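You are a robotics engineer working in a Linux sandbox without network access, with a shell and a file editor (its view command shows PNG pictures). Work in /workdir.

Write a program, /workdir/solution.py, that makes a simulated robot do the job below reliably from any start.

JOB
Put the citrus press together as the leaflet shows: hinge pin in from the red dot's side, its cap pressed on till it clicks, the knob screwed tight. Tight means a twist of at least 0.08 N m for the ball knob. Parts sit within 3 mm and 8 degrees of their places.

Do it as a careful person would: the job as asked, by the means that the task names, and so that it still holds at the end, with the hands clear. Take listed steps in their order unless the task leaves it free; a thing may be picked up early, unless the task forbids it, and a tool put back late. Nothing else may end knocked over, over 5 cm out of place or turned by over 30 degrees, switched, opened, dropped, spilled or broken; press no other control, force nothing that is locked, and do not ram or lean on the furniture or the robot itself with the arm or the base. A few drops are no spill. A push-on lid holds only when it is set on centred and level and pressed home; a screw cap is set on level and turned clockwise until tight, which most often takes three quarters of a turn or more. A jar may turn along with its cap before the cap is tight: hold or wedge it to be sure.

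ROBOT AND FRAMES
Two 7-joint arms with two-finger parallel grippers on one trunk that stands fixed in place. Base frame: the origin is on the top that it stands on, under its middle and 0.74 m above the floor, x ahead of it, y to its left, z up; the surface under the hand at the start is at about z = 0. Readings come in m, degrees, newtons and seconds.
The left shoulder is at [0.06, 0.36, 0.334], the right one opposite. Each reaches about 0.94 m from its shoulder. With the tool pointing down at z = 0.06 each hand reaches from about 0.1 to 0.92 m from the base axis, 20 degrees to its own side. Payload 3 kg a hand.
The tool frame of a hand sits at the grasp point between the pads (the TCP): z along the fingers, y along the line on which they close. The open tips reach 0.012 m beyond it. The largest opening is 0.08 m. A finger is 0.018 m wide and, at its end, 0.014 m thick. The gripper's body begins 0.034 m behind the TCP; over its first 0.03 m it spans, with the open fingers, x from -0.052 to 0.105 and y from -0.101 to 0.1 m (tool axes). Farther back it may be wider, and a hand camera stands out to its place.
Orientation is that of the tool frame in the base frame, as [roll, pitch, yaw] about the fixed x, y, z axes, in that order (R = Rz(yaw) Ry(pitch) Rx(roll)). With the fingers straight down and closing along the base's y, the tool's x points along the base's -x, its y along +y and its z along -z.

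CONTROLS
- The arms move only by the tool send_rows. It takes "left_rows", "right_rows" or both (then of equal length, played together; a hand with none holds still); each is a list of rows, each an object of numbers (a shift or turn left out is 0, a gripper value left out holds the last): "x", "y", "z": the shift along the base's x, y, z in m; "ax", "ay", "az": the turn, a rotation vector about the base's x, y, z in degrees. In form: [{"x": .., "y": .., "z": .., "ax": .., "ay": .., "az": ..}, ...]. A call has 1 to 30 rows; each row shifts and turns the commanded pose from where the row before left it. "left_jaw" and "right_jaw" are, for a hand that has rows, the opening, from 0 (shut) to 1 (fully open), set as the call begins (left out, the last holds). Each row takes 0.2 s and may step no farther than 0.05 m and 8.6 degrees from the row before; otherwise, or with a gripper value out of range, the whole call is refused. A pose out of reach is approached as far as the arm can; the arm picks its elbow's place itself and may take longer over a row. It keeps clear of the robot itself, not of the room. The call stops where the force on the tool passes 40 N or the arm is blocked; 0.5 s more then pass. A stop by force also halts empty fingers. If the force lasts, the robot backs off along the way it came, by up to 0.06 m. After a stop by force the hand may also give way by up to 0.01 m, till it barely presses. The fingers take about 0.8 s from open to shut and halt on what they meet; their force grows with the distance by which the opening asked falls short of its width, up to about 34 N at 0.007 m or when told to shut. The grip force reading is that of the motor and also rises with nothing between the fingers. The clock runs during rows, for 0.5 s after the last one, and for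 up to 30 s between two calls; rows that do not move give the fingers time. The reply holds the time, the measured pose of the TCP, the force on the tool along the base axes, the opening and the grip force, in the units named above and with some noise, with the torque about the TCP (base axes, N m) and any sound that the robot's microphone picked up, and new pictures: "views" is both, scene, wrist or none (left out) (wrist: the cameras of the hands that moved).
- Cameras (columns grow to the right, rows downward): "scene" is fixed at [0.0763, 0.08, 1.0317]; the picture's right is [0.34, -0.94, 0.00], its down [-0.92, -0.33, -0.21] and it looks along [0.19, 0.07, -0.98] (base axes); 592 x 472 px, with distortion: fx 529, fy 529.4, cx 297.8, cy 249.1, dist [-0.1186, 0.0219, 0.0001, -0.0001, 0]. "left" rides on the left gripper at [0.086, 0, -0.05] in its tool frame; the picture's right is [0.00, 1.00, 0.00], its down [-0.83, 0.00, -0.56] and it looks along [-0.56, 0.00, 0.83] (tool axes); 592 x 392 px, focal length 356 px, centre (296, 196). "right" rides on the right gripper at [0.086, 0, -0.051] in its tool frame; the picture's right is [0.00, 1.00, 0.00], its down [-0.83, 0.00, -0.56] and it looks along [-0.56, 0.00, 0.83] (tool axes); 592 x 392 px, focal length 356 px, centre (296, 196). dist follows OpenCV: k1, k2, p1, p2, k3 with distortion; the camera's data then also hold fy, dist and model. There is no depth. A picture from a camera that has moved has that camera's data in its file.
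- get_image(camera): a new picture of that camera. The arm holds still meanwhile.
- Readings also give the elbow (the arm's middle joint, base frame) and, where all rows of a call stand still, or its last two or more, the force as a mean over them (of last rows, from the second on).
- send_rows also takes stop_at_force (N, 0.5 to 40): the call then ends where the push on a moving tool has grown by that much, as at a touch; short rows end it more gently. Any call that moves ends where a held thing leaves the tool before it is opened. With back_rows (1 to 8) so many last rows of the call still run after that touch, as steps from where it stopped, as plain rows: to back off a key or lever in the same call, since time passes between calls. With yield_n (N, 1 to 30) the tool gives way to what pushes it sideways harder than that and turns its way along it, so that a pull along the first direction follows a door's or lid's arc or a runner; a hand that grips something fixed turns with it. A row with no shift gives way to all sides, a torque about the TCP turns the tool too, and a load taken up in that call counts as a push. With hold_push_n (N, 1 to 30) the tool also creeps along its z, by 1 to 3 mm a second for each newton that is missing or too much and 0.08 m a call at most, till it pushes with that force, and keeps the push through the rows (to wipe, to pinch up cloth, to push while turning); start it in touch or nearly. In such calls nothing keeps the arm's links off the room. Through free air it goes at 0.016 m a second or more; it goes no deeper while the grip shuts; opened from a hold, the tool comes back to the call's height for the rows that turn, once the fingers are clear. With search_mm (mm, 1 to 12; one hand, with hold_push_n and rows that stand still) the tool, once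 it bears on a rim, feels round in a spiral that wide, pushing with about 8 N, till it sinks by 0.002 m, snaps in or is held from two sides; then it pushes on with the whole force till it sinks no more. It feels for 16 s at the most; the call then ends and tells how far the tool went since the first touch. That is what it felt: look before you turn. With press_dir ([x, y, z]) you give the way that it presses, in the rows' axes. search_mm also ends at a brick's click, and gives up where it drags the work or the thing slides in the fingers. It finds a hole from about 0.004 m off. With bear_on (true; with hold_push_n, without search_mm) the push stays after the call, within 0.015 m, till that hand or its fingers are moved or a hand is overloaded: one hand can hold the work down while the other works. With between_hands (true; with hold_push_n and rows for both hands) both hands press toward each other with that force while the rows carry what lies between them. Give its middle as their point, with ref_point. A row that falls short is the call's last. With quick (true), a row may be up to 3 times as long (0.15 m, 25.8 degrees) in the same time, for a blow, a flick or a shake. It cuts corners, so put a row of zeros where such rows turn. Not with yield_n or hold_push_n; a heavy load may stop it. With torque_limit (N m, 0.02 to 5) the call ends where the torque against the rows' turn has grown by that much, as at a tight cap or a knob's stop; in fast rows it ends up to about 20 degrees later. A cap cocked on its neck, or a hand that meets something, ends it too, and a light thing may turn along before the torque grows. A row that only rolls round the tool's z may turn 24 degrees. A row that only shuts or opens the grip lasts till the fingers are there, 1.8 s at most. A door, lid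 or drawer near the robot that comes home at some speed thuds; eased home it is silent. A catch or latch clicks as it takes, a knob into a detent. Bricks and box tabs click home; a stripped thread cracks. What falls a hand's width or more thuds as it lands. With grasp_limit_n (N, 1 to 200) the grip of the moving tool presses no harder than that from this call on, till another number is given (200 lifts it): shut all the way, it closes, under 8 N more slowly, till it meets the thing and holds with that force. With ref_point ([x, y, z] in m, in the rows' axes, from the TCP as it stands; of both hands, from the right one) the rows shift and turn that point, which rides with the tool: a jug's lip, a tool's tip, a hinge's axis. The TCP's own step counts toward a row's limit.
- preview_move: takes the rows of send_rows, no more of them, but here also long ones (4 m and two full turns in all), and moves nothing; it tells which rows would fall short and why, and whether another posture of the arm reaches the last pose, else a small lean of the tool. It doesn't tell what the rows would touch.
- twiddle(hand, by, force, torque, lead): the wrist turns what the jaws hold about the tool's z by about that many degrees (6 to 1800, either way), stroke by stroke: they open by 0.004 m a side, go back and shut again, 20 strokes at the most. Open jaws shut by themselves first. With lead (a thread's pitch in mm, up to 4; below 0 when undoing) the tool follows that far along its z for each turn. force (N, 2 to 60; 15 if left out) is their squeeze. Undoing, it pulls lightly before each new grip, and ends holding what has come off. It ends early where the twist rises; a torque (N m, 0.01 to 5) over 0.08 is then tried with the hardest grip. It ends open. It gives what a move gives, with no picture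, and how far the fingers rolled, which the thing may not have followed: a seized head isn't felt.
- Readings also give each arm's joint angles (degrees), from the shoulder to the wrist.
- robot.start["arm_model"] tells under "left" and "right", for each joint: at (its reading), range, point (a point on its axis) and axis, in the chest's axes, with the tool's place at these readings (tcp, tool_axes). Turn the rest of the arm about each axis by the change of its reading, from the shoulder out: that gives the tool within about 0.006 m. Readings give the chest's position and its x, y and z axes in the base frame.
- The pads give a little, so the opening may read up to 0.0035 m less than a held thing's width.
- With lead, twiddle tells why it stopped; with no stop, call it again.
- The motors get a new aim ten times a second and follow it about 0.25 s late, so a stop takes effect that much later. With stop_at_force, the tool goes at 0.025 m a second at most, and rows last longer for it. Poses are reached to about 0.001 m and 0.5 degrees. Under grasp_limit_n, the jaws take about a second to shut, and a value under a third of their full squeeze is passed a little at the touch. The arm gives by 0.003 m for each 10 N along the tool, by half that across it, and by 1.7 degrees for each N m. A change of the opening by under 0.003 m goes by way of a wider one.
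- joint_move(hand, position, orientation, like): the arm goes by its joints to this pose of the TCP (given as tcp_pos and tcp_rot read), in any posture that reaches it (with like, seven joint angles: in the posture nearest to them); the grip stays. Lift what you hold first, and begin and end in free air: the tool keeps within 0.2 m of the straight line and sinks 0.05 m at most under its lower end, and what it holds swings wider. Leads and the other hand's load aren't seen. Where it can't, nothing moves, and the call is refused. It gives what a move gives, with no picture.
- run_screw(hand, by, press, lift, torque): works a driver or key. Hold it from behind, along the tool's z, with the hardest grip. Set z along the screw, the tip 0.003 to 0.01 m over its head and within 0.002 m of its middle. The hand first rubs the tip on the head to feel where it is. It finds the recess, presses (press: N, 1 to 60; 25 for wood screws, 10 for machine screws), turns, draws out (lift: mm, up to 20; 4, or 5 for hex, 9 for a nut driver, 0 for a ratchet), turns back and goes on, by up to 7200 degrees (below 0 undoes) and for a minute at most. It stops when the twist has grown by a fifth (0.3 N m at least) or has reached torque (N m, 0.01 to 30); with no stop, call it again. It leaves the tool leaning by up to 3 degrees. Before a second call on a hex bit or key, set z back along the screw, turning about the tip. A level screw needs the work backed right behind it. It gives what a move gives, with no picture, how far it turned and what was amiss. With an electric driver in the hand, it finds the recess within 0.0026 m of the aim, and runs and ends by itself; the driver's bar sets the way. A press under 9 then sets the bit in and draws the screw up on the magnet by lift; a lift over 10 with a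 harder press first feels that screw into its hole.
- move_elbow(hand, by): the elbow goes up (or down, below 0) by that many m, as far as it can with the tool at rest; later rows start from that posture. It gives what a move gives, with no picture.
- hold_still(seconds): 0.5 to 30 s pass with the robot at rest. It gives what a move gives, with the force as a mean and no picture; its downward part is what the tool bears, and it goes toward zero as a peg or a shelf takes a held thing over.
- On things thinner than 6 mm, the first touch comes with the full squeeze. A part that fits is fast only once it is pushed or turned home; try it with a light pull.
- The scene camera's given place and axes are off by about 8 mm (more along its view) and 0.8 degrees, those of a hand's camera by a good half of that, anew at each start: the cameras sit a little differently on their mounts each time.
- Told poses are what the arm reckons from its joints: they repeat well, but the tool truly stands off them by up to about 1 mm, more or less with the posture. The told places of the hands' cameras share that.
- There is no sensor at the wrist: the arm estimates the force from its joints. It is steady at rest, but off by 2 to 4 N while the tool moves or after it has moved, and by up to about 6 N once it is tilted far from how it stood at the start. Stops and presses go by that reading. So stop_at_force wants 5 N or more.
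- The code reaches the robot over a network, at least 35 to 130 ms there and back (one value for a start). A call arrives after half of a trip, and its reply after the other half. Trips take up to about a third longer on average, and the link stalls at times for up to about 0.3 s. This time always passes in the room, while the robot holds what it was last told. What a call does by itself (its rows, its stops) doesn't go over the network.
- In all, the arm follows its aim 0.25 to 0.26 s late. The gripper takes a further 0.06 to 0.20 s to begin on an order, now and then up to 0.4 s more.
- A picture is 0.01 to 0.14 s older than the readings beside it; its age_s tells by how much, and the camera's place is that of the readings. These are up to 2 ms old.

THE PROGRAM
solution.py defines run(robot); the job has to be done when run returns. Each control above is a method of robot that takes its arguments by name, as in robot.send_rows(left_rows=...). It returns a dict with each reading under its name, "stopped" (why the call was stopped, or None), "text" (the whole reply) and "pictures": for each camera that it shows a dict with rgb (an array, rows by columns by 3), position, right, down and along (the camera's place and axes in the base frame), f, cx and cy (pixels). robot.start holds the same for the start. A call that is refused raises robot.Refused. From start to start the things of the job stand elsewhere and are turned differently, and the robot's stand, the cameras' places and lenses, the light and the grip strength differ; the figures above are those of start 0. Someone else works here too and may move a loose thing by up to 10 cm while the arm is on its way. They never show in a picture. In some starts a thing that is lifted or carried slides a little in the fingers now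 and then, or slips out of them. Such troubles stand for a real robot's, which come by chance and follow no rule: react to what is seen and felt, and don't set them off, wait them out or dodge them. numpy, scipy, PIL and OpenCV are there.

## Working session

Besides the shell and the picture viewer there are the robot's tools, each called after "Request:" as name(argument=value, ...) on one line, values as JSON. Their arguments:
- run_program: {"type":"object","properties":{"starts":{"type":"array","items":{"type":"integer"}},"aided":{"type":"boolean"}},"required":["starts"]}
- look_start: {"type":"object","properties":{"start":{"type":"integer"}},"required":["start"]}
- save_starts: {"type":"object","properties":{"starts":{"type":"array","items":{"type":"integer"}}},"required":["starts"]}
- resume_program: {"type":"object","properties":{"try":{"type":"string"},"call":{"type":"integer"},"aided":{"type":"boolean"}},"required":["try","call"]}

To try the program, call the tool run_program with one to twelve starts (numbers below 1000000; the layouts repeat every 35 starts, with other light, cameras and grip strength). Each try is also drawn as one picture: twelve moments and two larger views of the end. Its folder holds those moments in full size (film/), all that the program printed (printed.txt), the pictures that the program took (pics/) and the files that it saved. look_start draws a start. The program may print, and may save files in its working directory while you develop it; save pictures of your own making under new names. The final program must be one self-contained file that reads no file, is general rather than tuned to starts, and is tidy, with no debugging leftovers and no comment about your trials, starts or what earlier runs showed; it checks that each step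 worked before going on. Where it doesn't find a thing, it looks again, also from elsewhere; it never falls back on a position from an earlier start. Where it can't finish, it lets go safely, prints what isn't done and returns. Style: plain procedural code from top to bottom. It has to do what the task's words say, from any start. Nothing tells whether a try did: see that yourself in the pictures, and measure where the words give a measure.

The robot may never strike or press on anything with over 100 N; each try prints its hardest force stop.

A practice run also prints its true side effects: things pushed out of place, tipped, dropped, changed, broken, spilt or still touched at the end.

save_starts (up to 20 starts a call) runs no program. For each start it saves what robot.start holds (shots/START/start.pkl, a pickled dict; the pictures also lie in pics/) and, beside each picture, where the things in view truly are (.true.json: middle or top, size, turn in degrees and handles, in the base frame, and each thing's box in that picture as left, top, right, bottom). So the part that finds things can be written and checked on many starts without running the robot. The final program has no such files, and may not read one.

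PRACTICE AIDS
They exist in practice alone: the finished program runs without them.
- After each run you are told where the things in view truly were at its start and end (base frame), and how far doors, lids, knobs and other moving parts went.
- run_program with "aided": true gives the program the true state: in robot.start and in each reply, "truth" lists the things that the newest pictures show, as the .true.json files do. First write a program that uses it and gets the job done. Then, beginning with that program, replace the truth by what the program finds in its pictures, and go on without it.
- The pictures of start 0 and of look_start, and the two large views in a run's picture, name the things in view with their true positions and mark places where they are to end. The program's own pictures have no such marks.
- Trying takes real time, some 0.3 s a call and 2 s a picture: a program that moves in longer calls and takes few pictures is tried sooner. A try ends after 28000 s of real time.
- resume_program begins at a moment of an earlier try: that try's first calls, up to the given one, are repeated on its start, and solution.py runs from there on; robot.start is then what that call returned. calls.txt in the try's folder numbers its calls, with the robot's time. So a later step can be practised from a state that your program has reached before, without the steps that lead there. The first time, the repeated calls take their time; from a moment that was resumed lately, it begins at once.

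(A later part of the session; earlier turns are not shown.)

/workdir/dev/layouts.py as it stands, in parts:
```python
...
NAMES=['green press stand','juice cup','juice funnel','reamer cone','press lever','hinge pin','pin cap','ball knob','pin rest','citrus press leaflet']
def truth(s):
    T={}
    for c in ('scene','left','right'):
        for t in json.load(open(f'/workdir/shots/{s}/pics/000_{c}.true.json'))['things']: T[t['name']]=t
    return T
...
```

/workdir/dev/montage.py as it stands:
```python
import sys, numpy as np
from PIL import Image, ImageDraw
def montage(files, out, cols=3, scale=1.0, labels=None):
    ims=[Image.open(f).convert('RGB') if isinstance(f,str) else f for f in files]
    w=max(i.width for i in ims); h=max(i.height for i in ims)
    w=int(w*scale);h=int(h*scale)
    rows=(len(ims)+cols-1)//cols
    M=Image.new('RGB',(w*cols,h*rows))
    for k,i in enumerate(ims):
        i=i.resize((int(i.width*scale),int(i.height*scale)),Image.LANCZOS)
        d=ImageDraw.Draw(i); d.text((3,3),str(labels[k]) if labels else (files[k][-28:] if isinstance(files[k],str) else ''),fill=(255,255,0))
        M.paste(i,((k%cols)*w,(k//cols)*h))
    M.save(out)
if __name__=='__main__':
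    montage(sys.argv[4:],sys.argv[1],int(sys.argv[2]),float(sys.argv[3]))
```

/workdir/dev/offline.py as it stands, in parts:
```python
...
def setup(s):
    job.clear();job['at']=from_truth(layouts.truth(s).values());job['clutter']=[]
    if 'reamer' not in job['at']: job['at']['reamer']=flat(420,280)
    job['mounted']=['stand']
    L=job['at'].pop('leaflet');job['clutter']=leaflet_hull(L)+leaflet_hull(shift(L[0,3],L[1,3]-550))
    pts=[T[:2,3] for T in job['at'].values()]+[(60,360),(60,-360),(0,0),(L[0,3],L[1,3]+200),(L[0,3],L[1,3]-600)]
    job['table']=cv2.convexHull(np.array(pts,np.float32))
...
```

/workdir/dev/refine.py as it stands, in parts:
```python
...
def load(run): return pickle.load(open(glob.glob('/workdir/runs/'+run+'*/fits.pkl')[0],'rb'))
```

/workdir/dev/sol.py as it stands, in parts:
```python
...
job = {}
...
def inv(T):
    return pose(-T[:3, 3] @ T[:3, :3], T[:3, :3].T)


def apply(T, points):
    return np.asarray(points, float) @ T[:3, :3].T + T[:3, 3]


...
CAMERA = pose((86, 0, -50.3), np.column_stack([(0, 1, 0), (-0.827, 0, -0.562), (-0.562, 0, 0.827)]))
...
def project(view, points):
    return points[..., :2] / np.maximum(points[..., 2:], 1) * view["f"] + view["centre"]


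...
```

View /workdir/dev/m1.png

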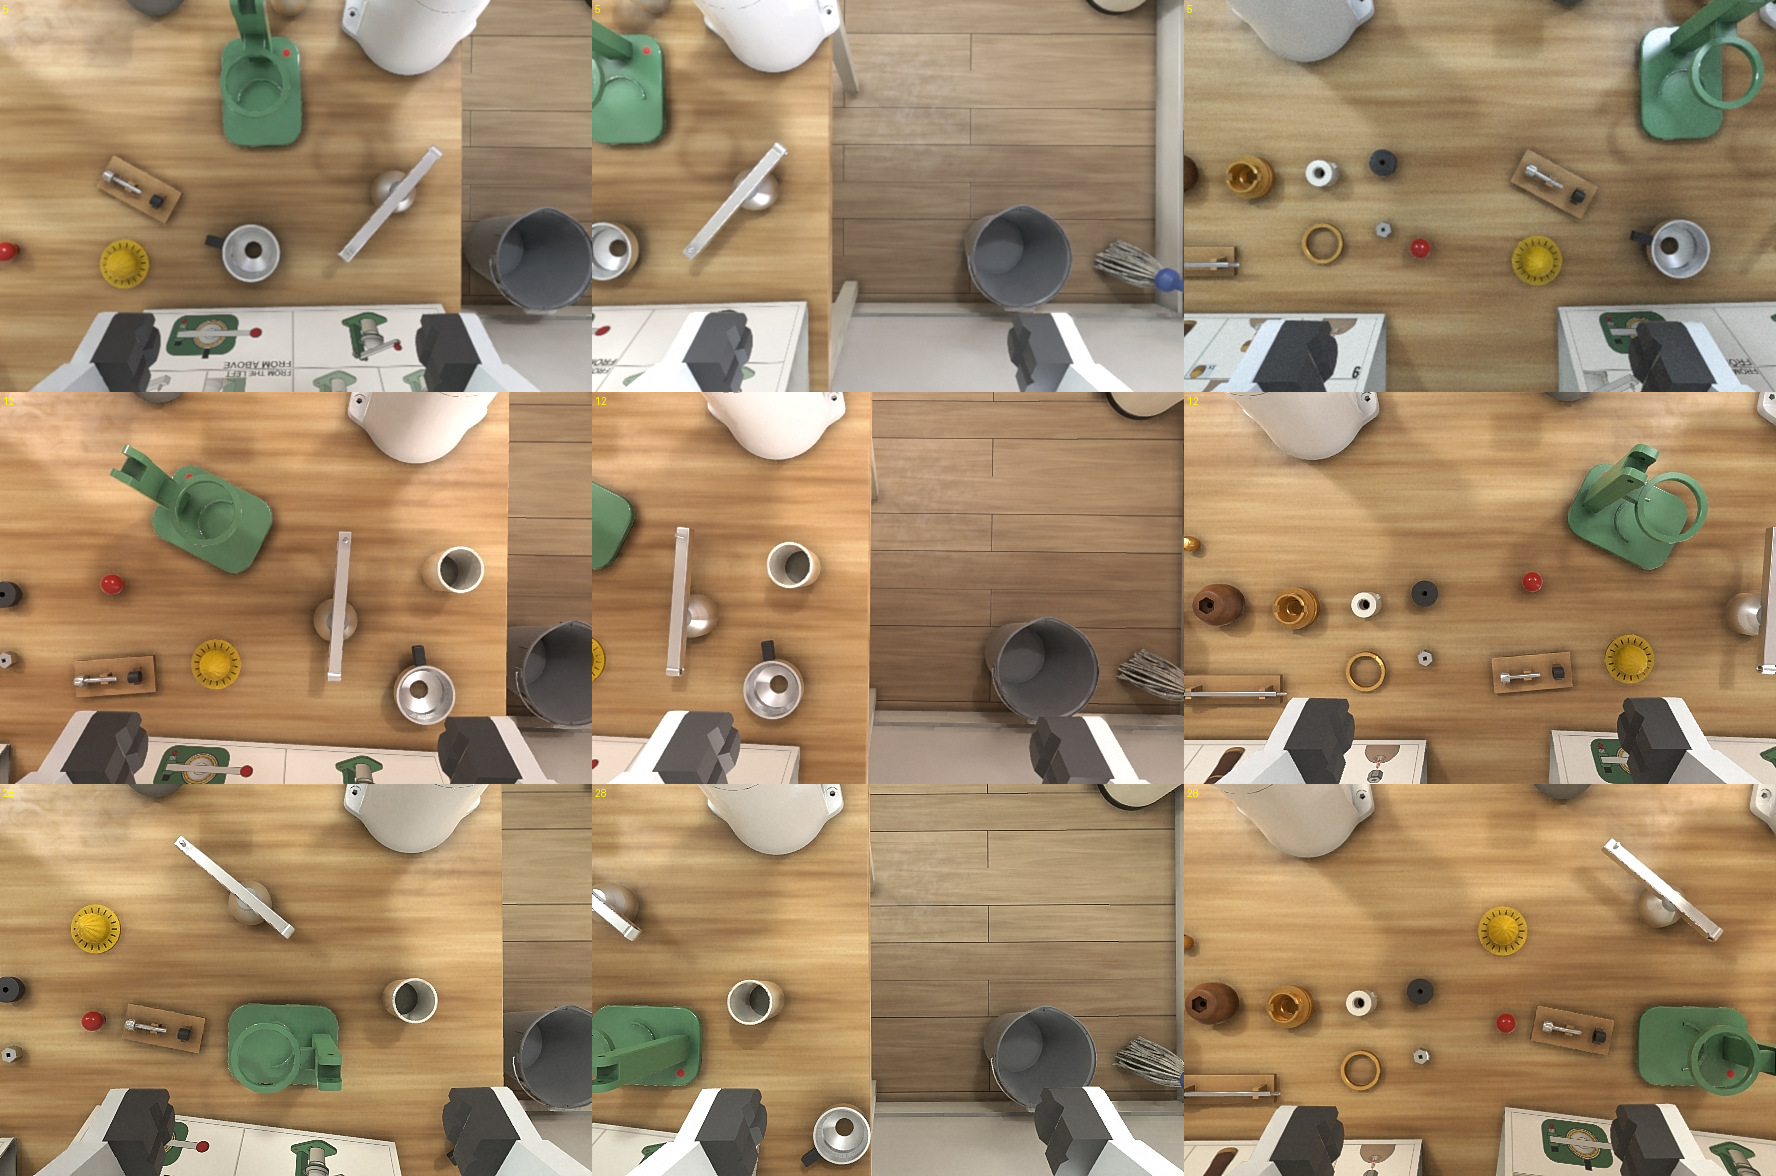

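```bash
cd /workdir/runs; for d in 012_* 014* 018* 021*; do echo $d $(stat -c %y $d/log.txt | cut -c12-19) $(tail -n1 $d/printed.txt) "|" $(tail -n1 $d/calls.txt | cut -c1-60); done; cat 014_start12/log.txt | cut -c1-210 | head -120
```

```text
012_start1 08:47:22 real 70 s, cpu 2 s | 36 66.5 s send_rows
012_start12 08:48:07 real 72 s, cpu 2 s | 41 73.2 s send_rows
012_start15 08:47:32 real 63 s, cpu 2 s | 33 58.0 s send_rows
012_start2 08:47:23 real 80 s, cpu 2 s | 41 74.0 s send_rows
012_start22 08:47:19 real 74 s, cpu 2 s | 36 67.7 s send_rows
012_start24 08:47:57 real 67 s, cpu 2 s | 38 64.0 s send_rows
012_start28 08:47:15 real 69 s, cpu 2 s | 36 65.3 s send_rows
012_start33 08:47:36 real 70 s, cpu 2 s | 37 65.4 s send_rows
012_start4 08:47:35 real 42 s, cpu 1 s | 23 40.6 s joint_move
012_start5 08:47:40 real 74 s, cpu 2 s | 39 70.3 s send_rows
012_start6 08:48:07 real 76 s, cpu 2 s | 38 74.5 s send_rows
012_start9 08:47:35 real 62 s, cpu 2 s | 34 58.0 s send_rows
014_start12 09:33:49 real 445 s, cpu 19 s | 148 237.8 s send_rows
018_start12 10:52:55 real 88 s, cpu 8 s | 264 431.5 s send_rows
021_start32 12:10:23 real 160 s, cpu 15 s | 79 141.5 s send_rows
#1 1s body/begin/move l {'left_rows': '3 rows sum [0.0, 0.0, 72.7, 0.0, 0.0, 0.0]'} -> [411.2, 504.1, 361.1] gap 80.1 F [-1.6, -0.9, -1.1] 
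#2 2s body/begin/move r {'right_rows': '4 rows sum [0.0, 0.0, 89.4, 0.0, 0.0, 0.0]'} -> [566.2, 30.5, 360.6] gap 80.1 F [-0.4, -0.9, 0.8] 
PLAN cup left 60 5.19974709250076
#3 6s fetch/calibrate/park/swing r {'like': [19.0, -8.0, 7.0, 101.0, -4.0, 74.0, 37.0]} -> [562.8, -124.0, 540.7] gap 80.1 F [1.4, 1.4, 1.5] J [19.0, -8.0, 7.0, 101.0, -4.0, 75.0, 36.0] 
#4 8s fetch/calibrate/park/swing r {'like': [-8.0, -15.0, 4.0, 111.0, -2.0, 77.0, 18.0]} -> [556.7, -402.1, 503.7] gap 80.1 F [0.3, -0.1, 1.5] J [-8.0, -15.0, 3.0, 112.0, -2.0, 77.0, 18.0] 
#5 10s fetch/calibrate/park/swing r {'like': [-35.0, -22.0, 0.0, 122.0, 0.0, 80.0, 0.0]} -> [420.3, -610.7, 465.5] gap 80.1 F [1.6, 0.3, 0.3] J [-34.0, -22.0, -1.0, 122.0, -0.0, 80.0, 0.0] 
#6 11s fetch/calibrate/jaws l {'left_rows': '2 rows sum [0.0, 0.0, 0.0, 0.0, 0.0, 0.0]', 'grasp_limit_n': 200, 'left_jaw': 1.0} -> [411.4, 504.0, 359.8] gap 80.1 F [-0.5, -0.3, 0.5] 
#7 13s fetch/calibrate/visit/swing l {'like': [14.0, -30.0, -8.0, 150.0, -6.0, 65.0, -19.0]} -> [417.3, 329.9, 318.4] gap 80.1 F [0.2, 2.2, 1.4] J [14.0, -30.0, -7.0, 150.0, -6.0, 65.0, -19.0] 
#8 14s fetch/calibrate/visit/swing l {'like': [51.0, -30.0, -16.0, 154.0, -13.0, 65.0, -15.0]} -> [343.1, 181.5, 276.5] gap 80.1 F [-0.6, -0.3, -1.9] J [49.0, -30.0, -14.0, 154.0, -12.0, 64.0, -16.0] 
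#9 16s fetch/calibrate/visit/swing l {'like': [87.0, -29.0, -24.0, 159.0, -19.0, 64.0, -12.0]} -> [213.0, 93.1, 235.3] gap 80.1 F [1.3, -0.9, 0.9] J [84.0, -29.0, -21.0, 159.0, -18.0, 64.0, -13.0] 
#10 17s fetch/calibrate/look l {'left_rows': '2 rows sum [0.0, 0.0, 0.0, 0.0, 0.0, 0.0]', 'views': 'wrist'} -> [213.1, 93.1, 235.4] gap 80.1 F [1.1, -0.7, 0.4] 
#11 19s fetch/calibrate/visit/swing l {'like': [58.0, -17.0, -12.0, 151.0, 19.0, 68.0, 36.0]} -> [244.5, 80.9, 232.9] gap 80.1 F [-2.2, -0.6, 0.5] J [57.0, -17.0, -11.0, 151.0, 20.0, 68.0, 36.0] 
#12 20s fetch/calibrate/look l {'left_rows': '2 rows sum [0.0, 0.0, 0.0, 0.0, 0.0, 0.0]', 'views': 'wrist'} -> [244.3, 80.8, 233.0] gap 80.1 F [-1.5, -0.7, 0.3] 
#13 24s fetch/calibrate/visit/swing l {'like': [78.0, -22.0, -23.0, 155.0, -1.0, 57.0, -77.0]} -> [241.4, 66.9, 227.3] gap 80.1 F [-0.4, -1.0, 1.1] J [76.0, -21.0, -21.0, 155.0, 0.0, 57.0, -78.0] 
#14 27s fetch/calibrate/visit/swing l {'like': [98.0, -27.0, -35.0, 159.0, -21.0, 46.0, -189.0]} -> [213.3, 26.7, 226.2] gap 80.1 F [0.1, -0.1, -0.1] J [99.0, -27.0, -36.0, 158.0, -22.0, 46.0, -189.0] 
#15 28s fetch/calibrate/look l {'left_rows': '2 rows sum [0.0, 0.0, 0.0, 0.0, 0.0, 0.0]', 'views': 'wrist'} -> [213.4, 26.7, 226.2] gap 80.1 F [-0.1, 0.1, -0.4] 
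   FIT0 calibrate {'lens': [-1.44, 0.29, -4.39, -0.29, 0.44, 0.53], 'stand': [-0.85, 0.17, 0.0, -0.0, -0.0, -0.63]} {'stand': 0.66, 'pad': 0.59}
#16 30s body/fetch/jaws l {'left_rows': '2 rows sum [0.0, 0.0, 0.0, 0.0, 0.0, 0.0]', 'grasp_limit_n': 200, 'left_jaw': 0.925} -> [213.4, 26.7, 226.2] gap 73.9 F [0.2, 0.6, -0.2] 
#17 32s body/fetch/set_out/swing l {'like': [54.0, -13.0, -24.0, 153.0, -7.0, 57.0, -123.0]} -> [351.9, 192.9, 183.6] gap 73.9 F [-1.7, -2.1, 1.4] J [53.0, -12.0, -23.0, 154.0, -7.0, 57.0, -123.0] 
#18 34s body/fetch/set_out/swing l {'like': [9.0, 2.0, -12.0, 148.0, 8.0, 68.0, -57.0]} -> [358.3, 357.5, 139.3] gap 73.9 F [-1.2, -2.3, 0.7] J [14.0, 2.0, -17.0, 148.0, 8.0, 68.0, -57.0] 
#19 37s body/fetch/set_out/swing l {'like': [-36.0, 16.0, 0.0, 143.0, 22.0, 79.0, 9.0]} -> [313.1, 458.4, 106.2] gap 73.9 F [-0.9, -3.3, 2.1] J [-37.0, 16.0, 1.0, 143.0, 22.0, 79.0, 9.0] 
#20 38s body/fetch/look l {'left_rows': '2 rows sum [0.0, 0.0, 0.0, 0.0, 0.0, 0.0]', 'views': 'wrist'} -> [313.3, 458.3, 106.3] gap 73.9 F [-1.2, -3.5, 2.0] 
   FIT1 locate {'cup': [0.03, 0.29, -0.0, -0.0, 0.0, -0.0], 'slack': [-0.55, -0.0, 0.32, -0.0, -0.02, -0.0]} {'cup': 0.89}
#21 39s body/fetch/move l {'left_rows': '3 rows sum [-27.9, -53.6, -18.0, -0.1, 0.0, 0.2]'} -> [285.5, 404.7, 88.6] gap 73.9 F [0.1, -0.7, 2.5] 
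#22 40s body/fetch/look l {'left_rows': '2 rows sum [0.0, 0.0, 0.0, 0.0, 0.0, 0.0]', 'views': 'wrist'} -> [285.5, 404.6, 88.5] gap 73.9 F [-0.6, 0.0, 2.8] 
   FIT2 locate {'cup': [-0.46, -0.08, -0.0, -0.0, 0.0, -0.0], 'slack': [-0.0, -0.0, 0.0, -0.0, -0.02, -0.0]} {'cup': 0.89}
#23 41s body/fetch/move l {'left_rows': '2 rows sum [0.2, 0.4, -35.2, 0.1, 0.0, -0.3]'} -> [286.0, 404.9, 53.2] gap 73.9 F [-1.4, -1.9, 1.1] 
#24 43s body/fetch/feel l {'left_rows': '5 rows sum [-0.3, 0.1, -19.9, 0.3, 0.0, 0.3]', 'stop_at_force': 7} -> [285.5, 405.0, 33.4] gap 73.9 F [-1.6, -0.4, 3.3] 
#25 44s body/fetch/jaws l {'left_rows': '2 rows sum [0.0, 0.0, 0.0, 0.0, 0.0, 0.0]', 'grasp_limit_n': 200, 'left_jaw': 0.0} -> [285.5, 404.9, 33.5] gap 53.5 F [-1.7, -0.4, 3.2] 
#26 45s body/fetch/move l {'left_rows': '2 rows sum [0.2, 0.1, 9.8, -0.4, 0.1, -0.2]'} -> [285.3, 405.0, 42.7] gap 53.5 F [-1.5, -2.4, -0.3] 
#27 46s body/fetch/move l {'left_rows': '2 rows sum [0.4, 0.0, 45.6, 0.2, 0.0, -0.3]'} -> [285.9, 404.4, 89.0] gap 53.5 F [-3.4, -1.4, -0.9] 
#28 47s body/fetch/look l {'left_rows': '2 rows sum [0.0, 0.0, 0.0, 0.0, 0.0, 0.0]', 'views': 'wrist'} -> [286.1, 404.4, 88.7] gap 53.5 F [-3.4, -1.5, -0.6] 
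   FIT3 check_grip {'cup': [0.46, 0.01, -0.39, 0.04, -0.43, 0.13]} {'cup': 0.82}
#29 49s guarded/body/set_out/swing l {'like': [7.0, 10.0, -11.0, 146.0, 35.0, 83.0, 16.0]} -> [339.6, 274.0, 144.3] gap 53.5 F [-1.6, 0.3, 0.6] J [8.0, 10.0, -12.0, 146.0, 35.0, 82.0, 16.0] 
#30 51s guarded/body/set_out/swing l {'like': [48.0, 6.0, -25.0, 139.0, 43.0, 93.0, 24.0]} -> [301.2, 105.7, 221.7] gap 53.5 F [-2.2, 1.1, -0.1] J [45.0, 5.0, -22.0, 139.0, 43.0, 93.0, 24.0] 
#31 52s body/mount_cup/move l {'left_rows': '5 rows sum [0.9, -1.9, -100.9, 0.4, 0.3, -0.6]'} -> [301.9, 104.1, 119.6] gap 53.5 F [-1.4, -1.5, 2.8] 
#32 54s mount_cup/sight/look l {'left_rows': '2 rows sum [0.0, 0.0, 0.0, 0.0, 0.0, 0.0]', 'views': 'wrist'} -> [302.0, 104.0, 120.4] gap 53.5 F [-1.5, -1.8, 1.5] 
   FIT4 check_grip {'cup': [-0.0, 0.01, -0.02, 0.01, -0.01, -0.07]} {'cup': 0.82}
   FIT5 check_stand {'stand': [0.02, -0.65, 0.0, 0.0, 0.0, 0.09], 'slack': [0.17, 0.01, -0.08, 0.01, -0.03, 0.03]} {'stand': 0.63}
#33 55s body/mount_cup/move l {'left_rows': '3 rows sum [0.4, 0.4, -68.4, -0.3, -0.1, 0.2]'} -> [302.7, 103.7, 51.9] gap 53.5 F [-2.8, -2.3, 1.9] 
#34 56s mount_cup/sight/look l {'left_rows': '2 rows sum [0.0, 0.0, 0.0, 0.0, 0.0, 0.0]', 'views': 'wrist'} -> [302.4, 103.7, 52.2] gap 53.5 F [-2.8, -2.4, 1.5] 
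   FIT6 check_grip {'cup': [0.0, 0.02, -0.01, -0.01, -0.0, -0.06]} {'cup': 0.83}
   FIT7 check_stand {'stand': [0.03, 0.02, 0.0, -0.0, 0.0, -0.17], 'slack': [0.31, 0.0, -0.14, 0.01, -0.01, 0.02]} {'stand': 0.57}
#35 62s body/mount_cup/feel l {'left_rows': '21 rows sum [-73.1, -5.0, -7.7, 2.1, -5.6, 0.0]', 'stop_at_force': 7} -> [229.5, 98.4, 45.4] gap 53.5 F [-2.3, -0.8, 2.2] stopped in row 21 (left hand): the force on
#36 63s mount_cup/sight/look l {'left_rows': '2 rows sum [0.0, 0.0, 0.0, 0.0, 0.0, 0.0]', 'views': 'wrist'} -> [229.5, 98.4, 45.4] gap 53.5 F [-2.0, -0.8, 2.3] 
   FIT8 check_grip {'cup': [0.03, -0.0, -0.02, 0.02, -0.28, -0.02]} {'cup': 0.75}
   FIT9 check_stand {'stand': [0.18, 0.29, 0.0, 0.0, 0.0, 0.18], 'slack': [0.33, -0.0, -0.18, 0.05, -0.06, 0.09]} {'stand': 0.58}
#37 65s mount_cup/let_go/jaws l {'left_rows': '2 rows sum [0.0, 0.0, 0.0, 0.0, 0.0, 0.0]', 'grasp_limit_n': 200, 'left_jaw': 0.925} -> [229.5, 98.4, 45.3] gap 73.6 F [-2.4, -1.4, 2.0] 
#38 67s body/mount_cup/move l {'left_rows': '7 rows sum [72.5, 5.9, 76.0, -2.5, 5.9, -0.1]'} -> [302.2, 104.8, 121.1] gap 73.6 F [-1.5, -1.3, 0.9] 
#39 68s body/mount_cup/look l {'left_rows': '2 rows sum [0.0, 0.0, 0.0, 0.0, 0.0, 0.0]', 'views': 'wrist'} -> [302.3, 104.8, 121.1] gap 73.6 F [-2.2, -0.8, 1.6] 
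   FIT10 check_stand {'stand': [0.02, -0.36, 0.0, 0.0, -0.0, -0.06], 'slack': [0.04, 0.0, -0.02, -0.0, 0.01, -0.01], 'cup': [0.49, 0.13, -0.0, -0.0, -0.0, -0.0]} {'stand': 0.64, 'cup': 0.65}
PLAN funnel right 15 4.022035517367146
#40 70s fetch/calibrate/park/swing l {'like': [2.0, 13.0, -12.0, 127.0, 32.0, 84.0, 9.0]} -> [477.5, 332.6, 191.9] gap 73.6 F [-1.6, -2.1, 2.7] J [2.0, 13.0, -12.0, 127.0, 32.0, 84.0, 9.0] 
#41 72s fetch/calibrate/park/swing l {'like': [-38.0, 4.0, -6.0, 117.0, 16.0, 80.0, 4.0]} -> [443.3, 658.8, 296.0] gap 73.6 F [-1.5, -1.6, 0.5] J [-36.0, 4.0, -9.0, 118.0, 16.0, 80.0, 4.0] 
#42 75s fetch/calibrate/park/swing l {'like': [-78.0, -5.0, 0.0, 108.0, 0.0, 77.0, 0.0]} -> [172.4, 883.5, 443.1] gap 73.6 F [-0.2, 0.0, -0.4] J [-74.0, -5.0, -4.0, 108.0, -0.0, 77.0, 0.0] 
#43 76s fetch/calibrate/jaws r {'right_rows': '2 rows sum [0.0, 0.0, 0.0, 0.0, 0.0, 0.0]', 'grasp_limit_n': 200, 'right_jaw': 1.0} -> [419.0, -611.8, 465.7] gap 80.1 F [1.9, 0.8, 2.1] 
#44 78s fetch/calibrate/visit/swing r {'like': [6.0, -20.0, -15.0, 129.0, -4.0, 67.0, -47.0]} -> [517.9, -445.1, 411.1] gap 80.1 F [-0.6, 1.1, 0.1] J [5.0, -20.0, -14.0, 129.0, -4.0, 66.0, -47.0] 
#45 80s fetch/calibrate/visit/swing r {'like': [46.0, -19.0, -30.0, 135.0, -8.0, 53.0, -94.0]} -> [525.0, -229.3, 351.0] gap 80.1 F [1.2, 0.0, -0.3] J [45.0, -18.0, -28.0, 135.0, -8.0, 53.0, -95.0] 
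#46 82s fetch/calibrate/visit/swing r {'like': [86.0, -17.0, -44.0, 142.0, -12.0, 40.0, -142.0]} -> [416.0, -27.0, 290.6] gap 80.1 F [-0.1, -1.3, 2.8] J [84.0, -16.0, -42.0, 142.0, -11.0, 40.0, -143.0] 
#47 84s fetch/calibrate/visit/swing r {'like': [126.0, -15.0, -58.0, 149.0, -16.0, 26.0, -189.0]} -> [213.7, 92.9, 235.2] gap 80.1 F [0.8, -2.2, -0.2] J [124.0, -14.0, -56.0, 149.0, -15.0, 26.0, -190.0] 
#48 85s fetch/calibrate/look r {'right_rows': '2 rows sum [0.0, 0.0, 0.0, 0.0, 0.0, 0.0]', 'views': 'wrist'} -> [214.1, 92.9, 234.9] gap 80.1 F [-0.5, -0.6, 0.4] 
#49 89s fetch/calibrate/visit/swing r {'like': [119.0, -10.0, -51.0, 143.0, -1.0, 39.0, -65.0]} -> [220.6, 84.3, 232.9] gap 80.1 F [-0.6, 0.0, 0.7] J [114.0, -9.0, -46.0, 143.0, 2.0, 39.0, -67.0] 
#50 92s fetch/calibrate/visit/swing r {'like': [114.0, -5.0, -46.0, 138.0, 13.0, 52.0, 60.0]} -> [202.1, 81.3, 235.5] gap 80.1 F [2.7, -0.3, 1.4] J [106.0, -5.0, -38.0, 138.0, 14.0, 52.0, 59.0] 
#51 94s fetch/calibrate/look r {'right_rows': '2 rows sum [0.0, 0.0, 0.0, 0.0, 0.0, 0.0]', 'views': 'wrist'} -> [202.0, 81.3, 235.4] gap 80.1 F [3.0, -1.1, 1.7] 
#52 96s fetch/calibrate/visit/swing r {'like': [65.0, -7.0, 3.0, 136.0, 0.0, 56.0, 36.0]} -> [239.2, 69.0, 266.1] gap 80.1 F [1.2, -0.1, 0.4] J [68.0, -7.0, -0.0, 136.0, -0.0, 56.0, 36.0] 
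#53 98s fetch/calibrate/visit/swing r {'like': [24.0, -9.0, 43.0, 134.0, -14.0, 59.0, 13.0]} -> [283.2, 51.8, 281.2] gap 80.1 F [0.2, 1.4, 1.4] J [24.0, -9.0, 42.0, 134.0, -14.0, 59.0, 13.0] 
#54 99s fetch/calibrate/visit/swing r {'like': [-17.0, -11.0, 83.0, 132.0, -28.0, 63.0, -9.0]} -> [327.3, 31.0, 269.2] gap 80.1 F [-0.4, 2.2, 1.1] J [-17.0, -12.0, 83.0, 132.0, -28.0, 63.0, -10.0] 
#55 101s fetch/calibrate/visit/swing r {'like': [-20.0, 11.0, 93.0, 132.0, -17.0, 65.0, -6.0]} -> [214.1, 68.6, 235.1] gap 80.1 F [0.7, 1.1, 2.3] J [-20.0, 11.0, 93.0, 132.0, -17.0, 65.0, -6.0] 
#56 102s fetch/calibrate/look r {'right_rows': '2 rows sum [0.0, 0.0, 0.0, 0.0, 0.0, 0.0]', 'views': 'wrist'} -> [214.2, 68.5, 235.1] gap 80.1 F [1.4, 0.9, 1.5] 
   FIT11 calibrate {'lens': [0.95, 0.09, 5.4, 0.23, 0.37, -0.2], 'stand': [0.37, 0.9, 0.0, 0.0, -0.0, 0.23]} {'stand': 0.7, 'pad': 0.54}
#57 104s body/fetch/jaws r {'right_rows': '2 rows sum [0.0, 0.0, 0.0, 0.0, 0.0, 0.0]', 'grasp_limit_n': 200, 'right_jaw': 0.425} -> [214.1, 68.5, 235.0] gap 34.2 F [1.2, 0.7, 1.8] 
#58 106s body/fetch/set_out/swing r {'like': [16.0, 38.0, 59.0, 95.0, -30.0, 61.0, -55.0]} -> [347.3, 256.2, 280.2] gap 34.2 F [1.1, -0.3, 0.7] J [16.0, 38.0, 60.0, 95.0, -30.0, 62.0, -55.0] 
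#59 108s body/fetch/set_out/swing r {'like': [52.0, 64.0, 26.0, 58.0, -42.0, 58.0, -105.0]} -> [415.2, 362.4, 102.2] gap 34.2 F [0.5, -0.3, 1.0] J [52.0, 64.0, 25.0, 58.0, -42.0, 58.0, -105.0] 
#60 109s body/fetch/look r {'right_rows': '2 rows sum [0.0, 0.0, 0.0, 0.0, 0.0, 0.0]', 'views': 'wrist'} -> [415.5, 362.3, 102.3] gap 34.2 F [1.9, 0.2, 1.9] 
   FIT12 locate {'funnel': [0.65, 0.2, -0.0, -0.0, -0.0, -0.29], 'slack': [-0.07, -0.0, 0.27, 0.0, -0.01, 0.0]} {'funnel': 0.79}
#61 110s body/fetch/move r {'right_rows': '2 rows sum [-25.4, -3.5, -17.4, 0.1, 0.0, -0.5]'} -> [390.4, 359.4, 85.1] gap 34.2 F [2.8, -0.2, 1.9] 
#62 111s body/fetch/look r {'right_rows': '2 rows sum [0.0, 0.0, 0.0, 0.0, 0.0, 0.0]', 'views': 'wrist'} -> [390.4, 359.2, 84.7] gap 34.2 F [3.2, -0.8, 0.9] 
   FIT13 locate {'funnel': [-0.19, 0.2, -0.0, -0.0, -0.0, -0.08], 'slack': [-0.04, 0.0, 0.15, 0.0, -0.01, 0.0]} {'funnel': 0.7}
#63 112s body/fetch/move r {'right_rows': '2 rows sum [-0.1, -0.5, -35.0, 0.1, 0.0, 0.1]'} -> [389.9, 358.4, 49.3] gap 34.2 F [-0.4, -0.8, 1.2] 
#64 114s body/fetch/feel r {'right_rows': '5 rows sum [0.4, 0.3, -19.6, -0.2, 0.0, 0.1]', 'stop_at_force': 7} -> [390.4, 359.0, 30.6] gap 34.2 F [0.0, 1.6, 1.5] 
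#65 115s body/fetch/jaws r {'right_rows': '2 rows sum [0.0, 0.0, 0.0, 0.0, 0.0, 0.0]', 'grasp_limit_n': 200, 'right_jaw': 0.0} -> [390.4, 359.0, 30.6] gap 13.7 F [0.4, 1.7, 1.3] 
#66 116s body/fetch/move r {'right_rows': '2 rows sum [-0.1, -0.3, 9.1, -0.2, 0.0, 0.1]'} -> [390.5, 358.5, 39.5] gap 13.7 F [1.2, 1.0, -1.6] 
#67 117s body/fetch/move r {'right_rows': '2 rows sum [-0.2, 0.2, 45.2, 0.3, -0.1, 0.1]'} -> [390.2, 358.8, 83.9] gap 13.7 F [1.6, 0.0, -0.3] 
#68 118s body/fetch/look r {'right_rows': '2 rows sum [0.0, 0.0, 0.0, 0.0, 0.0, 0.0]', 'views': 'wrist'} -> [390.3, 358.9, 84.6] gap 13.7 F [2.3, 0.4, -0.8] 
   FIT14 check_grip {'funnel': [0.19, 0.1, -0.08, -0.04, -0.09, 0.21]} {'funnel': 0.63}
#69 120s guarded/body/set_out/swing r {'like': [58.0, 43.0, 16.0, 67.0, -43.0, 57.0, -79.0]} -> [413.3, 374.3, 304.8] gap 13.7 F [0.8, 0.8, -1.9] J [58.0, 43.0, 16.0, 67.0, -43.0, 57.0, -79.0] 
#70 121s guarded/body/set_out/swing r {'like': [64.0, 24.0, 7.0, 69.0, -43.0, 59.0, -57.0]} -> [407.8, 331.8, 535.1] gap 13.7 F [1.4, 3.8, 0.6] J [63.0, 24.0, 9.0, 69.0, -43.0, 60.0, -56.0] 
#71 123s guarded/body/set_out/swing r {'like': [72.0, 14.0, -4.0, 100.0, -17.0, 53.0, -2.0]} -> [344.9, 255.7, 365.6] gap 13.7 F [0.6, 1.5, 0.5] J [70.0, 14.0, -2.0, 99.0, -18.0, 53.0, -1.0] 
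#72 126s guarded/body/set_out/swing r {'like': [80.0, 4.0, -15.0, 130.0, 8.0, 46.0, 53.0]} -> [279.6, 117.6, 229.9] gap 13.7 F [2.3, 0.8, 0.9] J [72.0, 4.0, -8.0, 130.0, 7.0, 46.0, 53.0] 
#73 127s guarded/body/set_out/swing r {'like': [97.0, -4.0, -37.0, 138.0, 17.0, 47.0, 75.0]} -> [267.9, 71.4, 235.8] gap 13.7 F [2.1, -0.3, -0.3] J [95.0, -4.0, -34.0, 138.0, 17.0, 47.0, 75.0] 
#74 128s body/mount_from_above/move r {'right_rows': '1 rows sum [-0.3, -0.1, -19.8, 0.1, 0.3, 0.6]'} -> [268.0, 71.7, 215.2] gap 13.7 F [1.6, -2.3, 1.6] 
#75 129s mount_from_above/sight/look r {'right_rows': '2 rows sum [0.0, 0.0, 0.0, 0.0, 0.0, 0.0]', 'views': 'wrist'} -> [267.9, 71.5, 215.2] gap 13.7 F [0.2, -1.6, 2.7] 
   FIT15 check_grip {'funnel': [-0.09, 0.02, 0.03, 0.02, 0.01, -0.09]} {'funnel': 0.72}
   FIT16 check_stand {'stand': [-0.11, 0.61, 0.0, -0.0, -0.0, 0.31], 'slack': [0.06, -0.01, -0.23, 0.0, 0.01, -0.0], 'cup': [-0.56, 0.05, 0.0, -0.0, -0.0, 0.0]} {'stand': 0.76, 'cup': 0.71}
#76 131s body/mount_from_above/move r {'right_rows': '4 rows sum [-0.6, -0.4, -78.5, -0.3, -0.2, 0.2]'} -> [268.1, 71.2, 136.8] gap 13.7 F [-0.4, 1.1, 1.2] 
#77 132s mount_from_above/sight/look r {'right_rows': '2 rows sum [0.0, 0.0, 0.0, 0.0, 0.0, 0.0]', 'views': 'wrist'} -> [267.8, 71.2, 137.0] gap 13.7 F [-0.7, -0.3, 1.4] 
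   FIT17 check_grip {'funnel': [-0.0, 0.03, 0.02, 0.01, 0.02, -0.04]} {'funnel': 0.72}
   FIT18 check_stand {'stand': [0.34, -0.1, -0.0, -0.0, 0.0, 1.65], 'slack': [-0.12, 0.0, 0.46, -0.01, -0.03, -0.0], 'cup': [-0.21, 0.91, -0.0, 0.0, 0.0, 0.0]} {'stand': 0.39, 'cup': 0.98}
#78 134s body/mount_from_above/settle r {'right_rows': '4 rows sum [-0.5, 1.6, -3.0, -0.1, 0.2, 1.3]'} -> [266.9, 72.7, 133.9] gap 13.7 F [1.0, -2.0, 1.8] 
#79 135s body/mount_from_above/settle r {'right_rows': '4 rows sum [0.4, 0.1, 0.1, -0.1, -0.2, 0.4]'} -> [267.4, 72.5, 133.9] gap 13.7 F [1.4, -0.9, 1.2] 
#80 136s body/mount_from_above/settle r {'right_rows': '4 rows sum [-0.1, 0.3, 0.1, 0.5, -0.3, -0.2]'} -> [267.4, 73.5, 134.1] gap 13.7 F [-0.2, 0.0, 0.7] 
#81 138s body/mount_from_above/settle r {'right_rows': '4 rows sum [-0.1, -0.7, -0.1, 0.0, 0.3, -0.1]'} -> [267.5, 72.4, 134.0] gap 13.7 F [1.4, -2.0, 0.6] 
#82 139s body/mount_from_above/settle r {'right_rows': '4 rows sum [-0.2, 0.4, 0.0, -0.1, -0.1, 0.0]'} -> [266.9, 72.6, 133.6] gap 13.7 F [0.9, -0.8, 1.5] 
#83 140s body/mount_from_above/settle r {'right_rows': '4 rows sum [0.4, 0.2, 0.4, -0.1, -0.1, 0.0]'} -> [267.4, 73.0, 134.3] gap 13.7 F [0.2, -2.0, 1.8] 
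#84 143s body/mount_from_above/feel r {'right_rows': '12 rows sum [-0.1, -0.2, -22.3, -0.1, -0.1, 0.0]', 'stop_at_force': 6} -> [267.3, 72.9, 121.7] gap 13.7 F [0.5, -1.3, 0.5] stopped in row 9 (right hand): th
#85 144s mount_from_above/sight/look r {'right_rows': '2 rows sum [0.0, 0.0, 0.0, 0.0, 0.0, 0.0]', 'views': 'wrist'} -> [267.3, 72.9, 121.7] gap 13.7 F [0.2, -1.0, 0.8] 
   FIT19 check_grip {'funnel': [0.0, 0.01, -0.01, 0.05, 0.06, -0.02]} {'funnel': 0.72}
   FIT20 check_stand {'stand': [-0.41, -1.17, -0.0, 0.0, -0.0, -2.07], 'slack': [-0.01, 0.02, 0.02, 0.01, 0.02, 0.01], 'cup': [1.46, -0.14, -0.0, 0.0, -0.0, -0.0]} {'stand': 0.64, 'cup': 0.97}
#86 146s mount_from_above/let_go/jaws r {'right_rows': '2 rows sum [0.0, 0.0, 0.0, 0.0, 0.0, 0.0]', 'grasp_limit_n': 200, 'right_jaw': 0.425} -> [267.3, 72.9, 121.6] gap 33.6 F [0.3, -0.6, 1.2] 
#87 147s body/mount_from_above/move r {'right_rows': '3 rows sum [0.0, 0.0, 55.0, 0.0, 0.0, 0.0]'} -> [266.9, 72.9, 176.9] gap 33.6 F [1.9, -1.1, -1.6] 
#88 148s body/mount_from_above/look r {'right_rows': '2 rows sum [0.0, 0.0, 0.0, 0.0, 0.0, 0.0]', 'views': 'wrist'} -> [267.0, 72.9, 176.5] gap 33.6 F [1.0, -1.2, -2.2] 
   FIT21 check_stand {'stand': [-0.71, 0.75, -0.0, 0.0, -0.0, 0.02], 'slack': [-0.04, -0.02, 0.09, 0.01, 0.04, 0.0], 'cup': [0.19, -0.82, -0.0, -0.0, -0.0, 0.0], 'funnel': [-0.34, -0.36, -0.04, 0.06, -0.02, 0.8
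PLAN reamer right 0 1.463295337169799
#89 151s body/fetch/jaws r {'right_rows': '2 rows sum [0.0, 0.0, 0.0, 0.0, 0.0, 0.0]', 'grasp_limit_n': 200, 'right_jaw': 0.725} -> [267.0, 72.9, 176.5] gap 57.7 F [1.2, 0.2, -2.3] 
#90 153s body/fetch/set_out/swing r {'like': [85.0, -6.0, -22.0, 136.0, 18.0, 41.0, 22.0]} -> [272.7, 112.4, 281.1] gap 57.7 F [1.2, -0.6, 0.0] J [84.0, -6.0, -20.0, 136.0, 18.0, 41.0, 22.0] 
#91 156s body/fetch/set_out/swing r {'like': [68.0, 10.0, -11.0, 129.0, 9.0, 36.0, -70.0]} -> [355.4, 109.6, 196.3] gap 57.7 F [2.2, -0.9, 1.4] J [68.0, 10.0, -10.0, 129.0, 8.0, 36.0, -70.0] 
#92 158s body/fetch/set_out/swing r {'like': [51.0, 26.0, 1.0, 122.0, -1.0, 32.0, -162.0]} -> [416.8, 89.5, 92.0] gap 57.7 F [0.6, 0.1, 0.8] J [47.0, 26.0, 4.0, 122.0, -3.0, 32.0, -160.0] 
#93 159s body/fetch/look r {'right_rows': '2 rows sum [0.0, 0.0, 0.0, 0.0, 0.0, 0.0]', 'views': 'wrist'} -> [416.8, 89.6, 92.0] gap 57.7 F [0.1, 0.4, 0.3] 
   FIT22 locate {'reamer': [0.09, -0.52, -0.0, 0.0, 0.0, 0.0], 'slack': [-0.0, 0.0, 0.16, 0.0, 0.0, -0.0]} {'reamer': 0.8}
#94 160s body/fetch/move r {'right_rows': '1 rows sum [-4.2, -3.0, -13.2, -0.1, -0.1, 0.1]'} -> [412.3, 86.1, 78.6] gap 57.7 F [1.8, -0.7, 2.8] 
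```

```bash
cd /workdir/dev; python3 -c "
import layouts,numpy as np,collections
D=collections.defaultdict(list)
for s in layouts.STARTS:
    for n,t in layouts.truth(s).items(): D[n].append(t['centre']+t['size']+[t['yaw']])
for n,v in D.items():
    v=np.array(v)*([1e3]*6+[1]);print('%-28s'%n,len(v),'min',v.min(0)[:3].round(),'max',v.max(0)[:3].round(),'size',np.median(v,0)[3:6].round(),'yaw',v[:,6].min(),v[:,6].max())
for s in layouts.STARTS:
    T=layouts.truth(s)
    o=[(n[:8],round(t['centre'][0]*1e3),round(t['centre'][1]*1e3)) for n,t in T.items() if n in layouts.NAMES[:8] and (t['centre'][0]<.13 or t['centre'][0]>.46 or t['centre'][1]>.56 or t['centre'][1]<-.15)]
    if o: print(s,o)
"
cat > t_col.py <<'E'
import pickle,glob
from offline import *
from showfit import revive
P={'stand':[(40,-50,10),(-40,-50,10),(-40,50,10),(0,-65,10)],'cup':[(26.5*np.cos(a),26.5*np.sin(a),62) for a in range(6)],'funnel':[(36.5*np.cos(a),36.5*np.sin(a),32) for a in range(6)],'reamer':[(12*np.cos(a),12*np.sin(a),26) for a in range(6)],'lever':[(0,y,49) for y in range(-70,71,20)],'pin':[(21,0,7),(22,1,7),(0,0,3)],'cap':[(0,0,8),(2,1,8),(-2,-1,8)],'knob':[(3*np.cos(a),3*np.sin(a),28) for a in range(6)],'rest':[(45,18,8),(0,18,8),(-45,-18,8),(0,-18,8)]}
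for f in sorted(glob.glob('/workdir/runs/012*/survey.pkl'))[:12]:
    d=pickle.load(open(f,'rb'));setup(d['layout'])
    for v in (d['views'][0],d['views'][-1]):
        hsv=cv2.cvtColor(cv2.GaussianBlur(v['rgb'],(0,0),.7).astype(np.float32)/255,cv2.COLOR_RGB2HSV);C=inv(v['tool']@CAMERA);out=[]
        w=hsv[(hsv[...,0]>15)&(hsv[...,0]<50)&(hsv[...,1]>.3)];out.append('wood %d/%.2f/%.2f'%tuple(np.median(w,0)))
        for n,p in P.items():
            uv=project(v,apply(C@job['at'][n],p))
            if (uv>2).all() and (uv<v['size']-3).all(): out.append(n[:3]+' %d/%.2f/%.2f'%tuple(np.median(hsv[uv[:,1].round().astype(int),uv[:,0].round().astype(int)],0)))
        print(d['layout'],*out)
E
python3 t_col.py
```

```text
green press stand            34 min [159.   3.  80.] max [450. 451.  80.] size [110. 152. 159.] yaw -173.0 154.0
juice cup                    34 min [24. 69. 31.] max [372. 721.  31.] size [56. 56. 62.] yaw -172.0 180.0
juice funnel                 34 min [150. 114.  16.] max [523. 653.  16.] size [102.  76.  32.] yaw -171.0 179.0
reamer cone                  33 min [ 138. -158.   18.] max [475. 448.  18.] size [69. 69. 36.] yaw -164.0 174.0
press lever                  34 min [107. 108.  31.] max [436. 651.  31.] size [ 57. 189.  62.] yaw -149.0 175.0
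hinge pin                    34 min [ 240. -104.   20.] max [463. 240.  20.] size [16. 16. 54.] yaw -111.0 -45.0
pin cap                      34 min [243. -55.  20.] max [467. 289.  20.] size [16. 16. 14.] yaw 35.0 101.0
ball knob                    34 min [  85. -200.   15.] max [493. 493.  15.] size [28. 28. 30.] yaw -164.0 177.0
citrus press leaflet         34 min [553.  45. 133.] max [633. 469. 133.] size [420. 193. 265.] yaw -98.0 -87.0
pin rest                     26 min [244. -87.  10.] max [464. 257.  10.] size [110.  50.  20.] yaw -122.0 -56.0
hexagon drive nut            23 min [ 360. -250.    7.] max [410. 100.   7.] size [19. 22. 14.] yaw -80.0 -80.0
salt mill leaflet            9 min [ 574. -460.  133.] max [ 624. -110.  133.] size [420. 193. 265.] yaw -91.0 -90.0
mill spindle                 3 min [ 405. -516.   27.] max [ 455. -166.   27.] size [ 20.  20. 163.] yaw -90.0 -90.0
spindle rest                 2 min [ 405. -557.   14.] max [ 455. -457.   14.] size [205.  40.  28.] yaw -90.0 -90.0
brass band                   13 min [ 380. -335.    4.] max [430.  15.   4.] size [53. 53.  8.] yaw -90.0 -90.0
mill foot                    4 min [ 290. -430.   15.] max [340. -80.  15.] size [58. 58. 30.] yaw -90.0 -90.0
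mill head                    1 min [ 335. -435.   19.] max [ 335. -435.   19.] size [56. 56. 37.] yaw -90.0 -90.0
guide bush                   14 min [ 270. -250.    9.] max [320. 100.   9.] size [35. 35. 18.] yaw -90.0 -90.0
burr ring                    9 min [ 285. -330.   14.] max [335.  20.  14.] size [41. 32. 28.] yaw -55.0 -55.0
2 [('juice fu', 316, 653), ('press le', 107, 651), ('ball kno', 122, 493)]
3 [('ball kno', 477, 210)]
4 [('juice cu', 372, 721), ('juice fu', 416, 605), ('press le', 179, 620)]
5 [('juice cu', 24, 190), ('ball kno', 385, -200)]
7 [('ball kno', 85, 182)]
14 [('ball kno', 339, -194)]
16 [('ball kno', 105, -70)]
17 [('ball kno', 493, -135)]
18 [('reamer c', 219, -158)]
19 [('juice fu', 422, 602), ('reamer c', 462, 142), ('press le', 238, 569)]
21 [('ball kno', 114, 184)]
22 [('juice fu', 220, 595)]
24 [('ball kno', 107, 161)]
25 [('juice fu', 478, 398), ('reamer c', 463, -5)]
26 [('reamer c', 475, -82), ('ball kno', 105, 9)]
27 [('juice cu', 105, 519), ('juice fu', 443, 615), ('hinge pi', 463, 163)]
28 [('juice fu', 523, 443)]
31 [('hinge pi', 462, -78), ('pin cap', 467, -26)]
33 [('juice cu', 137, 569), ('juice fu', 341, 617)]
34 [('juice cu', 324, 601), ('juice fu', 150, 620), ('ball kno', 468, 429)]
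1 wood 32/0.40/0.55 sta 139/0.31/0.40 cup 47/0.10/0.60 fun 166/0.04/0.57 rea 45/0.81/0.59 lev 218/0.06/0.87 pin 19/0.07/0.49 cap 14/0.05/0.15 kno 0/0.66/0.49 res 30/0.42/0.44
1 wood 32/0.39/0.58 sta 139/0.31/0.43 rea 46/0.81/0.70 pin 228/0.03/0.52 cap 240/0.02/0.17 kno 0/0.62/0.57 res 29/0.44/0.47
12 wood 29/0.50/0.69 sta 107/0.28/0.48 cup 31/0.26/0.79 fun 24/0.14/0.64 rea 41/0.84/0.77 lev 22/0.14/0.77 pin 24/0.06/0.87 cap 19/0.13/0.28 kno 4/0.75/0.65 res 27/0.55/0.62
12 wood 31/0.47/0.67 sta 120/0.27/0.48 rea 42/0.82/0.69 pin 28/0.46/0.55 cap 31/0.17/0.21 kno 3/0.75/0.59 res 29/0.49/0.63
15 wood 35/0.46/0.58 sta 116/0.29/0.40 cup 47/0.18/0.61 fun 50/0.07/0.69 rea 45/0.77/0.69 lev 52/0.07/0.69 pin 33/0.38/0.47 cap 29/0.39/0.22 kno 4/0.76/0.57 res 33/0.52/0.47
15 wood 31/0.52/0.64 sta 97/0.30/0.37 cup 34/0.25/0.67 rea 41/0.88/0.70 lev 27/0.20/0.73 pin 29/0.22/0.58 cap 32/0.24/0.17 kno 4/0.78/0.70 res 28/0.56/0.51
2 wood 33/0.44/0.59 sta 130/0.31/0.54 cup 44/0.11/0.77 rea 32/0.48/0.57 pin 41/0.08/0.51 cap 29/0.07/0.18 kno 2/0.71/0.71 res 31/0.47/0.55
2 wood 30/0.47/0.62 pin 29/0.46/0.59 res 29/0.50/0.55
22 wood 30/0.46/0.49 sta 127/0.28/0.45 cup 29/0.28/0.41 rea 44/0.85/0.63 pin 27/0.31/0.38 cap 26/0.21/0.15 kno 2/0.73/0.41 res 29/0.47/0.51
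22 wood 31/0.43/0.61 pin 28/0.48/0.35 cap 25/0.30/0.09 kno 3/0.74/0.52 res 30/0.45/0.60
24 wood 29/0.51/0.62 sta 103/0.29/0.38 cup 31/0.18/0.83 fun 26/0.18/0.60 rea 41/0.88/0.65 lev 25/0.19/0.67 pin 25/0.15/0.68 cap 26/0.19/0.20 kno 4/0.72/0.67 res 28/0.57/0.51
24 wood 31/0.50/0.75 sta 104/0.29/0.51 rea 41/0.80/0.85 pin 29/0.18/0.65 cap 33/0.17/0.22 kno 4/0.70/0.76 res 28/0.55/0.61
28 wood 34/0.46/0.67 sta 117/0.29/0.44 cup 41/0.21/0.59 fun 52/0.08/0.29 rea 44/0.78/0.81 lev 48/0.06/0.87 pin 33/0.22/0.60 cap 32/0.33/0.22 kno 7/0.69/0.62 res 31/0.50/0.55
28 wood 32/0.51/0.67 sta 105/0.32/0.43 rea 42/0.86/0.74 lev 31/0.24/0.76 pin 29/0.25/0.61 cap 29/0.30/0.21 kno 4/0.76/0.59 res 29/0.54/0.53
33 wood 33/0.41/0.54 sta 138/0.32/0.52 rea 47/0.78/0.72 lev 213/0.04/0.83 pin 19/0.02/0.62 cap 23/0.04/0.17 kno 2/0.75/0.53 res 31/0.45/0.47
33 wood 35/0.38/0.64 pin 33/0.35/0.67 cap 38/0.36/0.72 kno 20/0.42/0.69 res 33/0.39/0.62
4 wood 31/0.51/0.73 sta 107/0.32/0.56 rea 43/0.83/0.90 pin 32/0.12/0.80 cap 32/0.16/0.31 kno 5/0.71/0.76 res 30/0.55/0.68
4 wood 33/0.49/0.63 pin 40/0.13/0.66 res 32/0.52/0.67
5 wood 33/0.42/0.62 sta 134/0.30/0.49 fun 31/0.02/0.59 rea 44/0.76/0.71 lev 13/0.02/0.71 pin 28/0.14/0.69 cap 29/0.16/0.24 res 31/0.46/0.60
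5 wood 36/0.38/0.57 sta 145/0.33/0.53 fun 208/0.03/0.59 rea 47/0.79/0.64 pin 179/0.03/0.58 cap 200/0.06/0.18 kno 1/0.70/0.54 res 33/0.40/0.55
6 wood 30/0.43/0.56 sta 130/0.27/0.42 cup 30/0.14/0.58 fun 27/0.06/0.56 rea 41/0.78/0.54 lev 315/0.02/0.69 pin 31/0.44/0.52 cap 26/0.42/0.32 kno 2/0.73/0.47 res 29/0.45/0.49
6 wood 33/0.42/0.58 sta 144/0.24/0.57 rea 43/0.81/0.57 pin 39/0.02/0.58 cap 300/0.02/0.22 kno 1/0.66/0.48 res 30/0.44/0.55
9 wood 29/0.52/0.59 sta 104/0.31/0.39 cup 34/0.32/0.66 fun 29/0.26/0.62 rea 41/0.89/0.64 lev 29/0.17/0.73 pin 25/0.27/0.20 cap 26/0.33/0.16 kno 4/0.80/0.61 res 28/0.55/0.49
9 wood 29/0.53/0.56 sta 94/0.31/0.33 rea 40/0.86/0.61 pin 27/0.20/0.54 cap 23/0.26/0.16 kno 4/0.76/0.56 res 27/0.57/0.45
```

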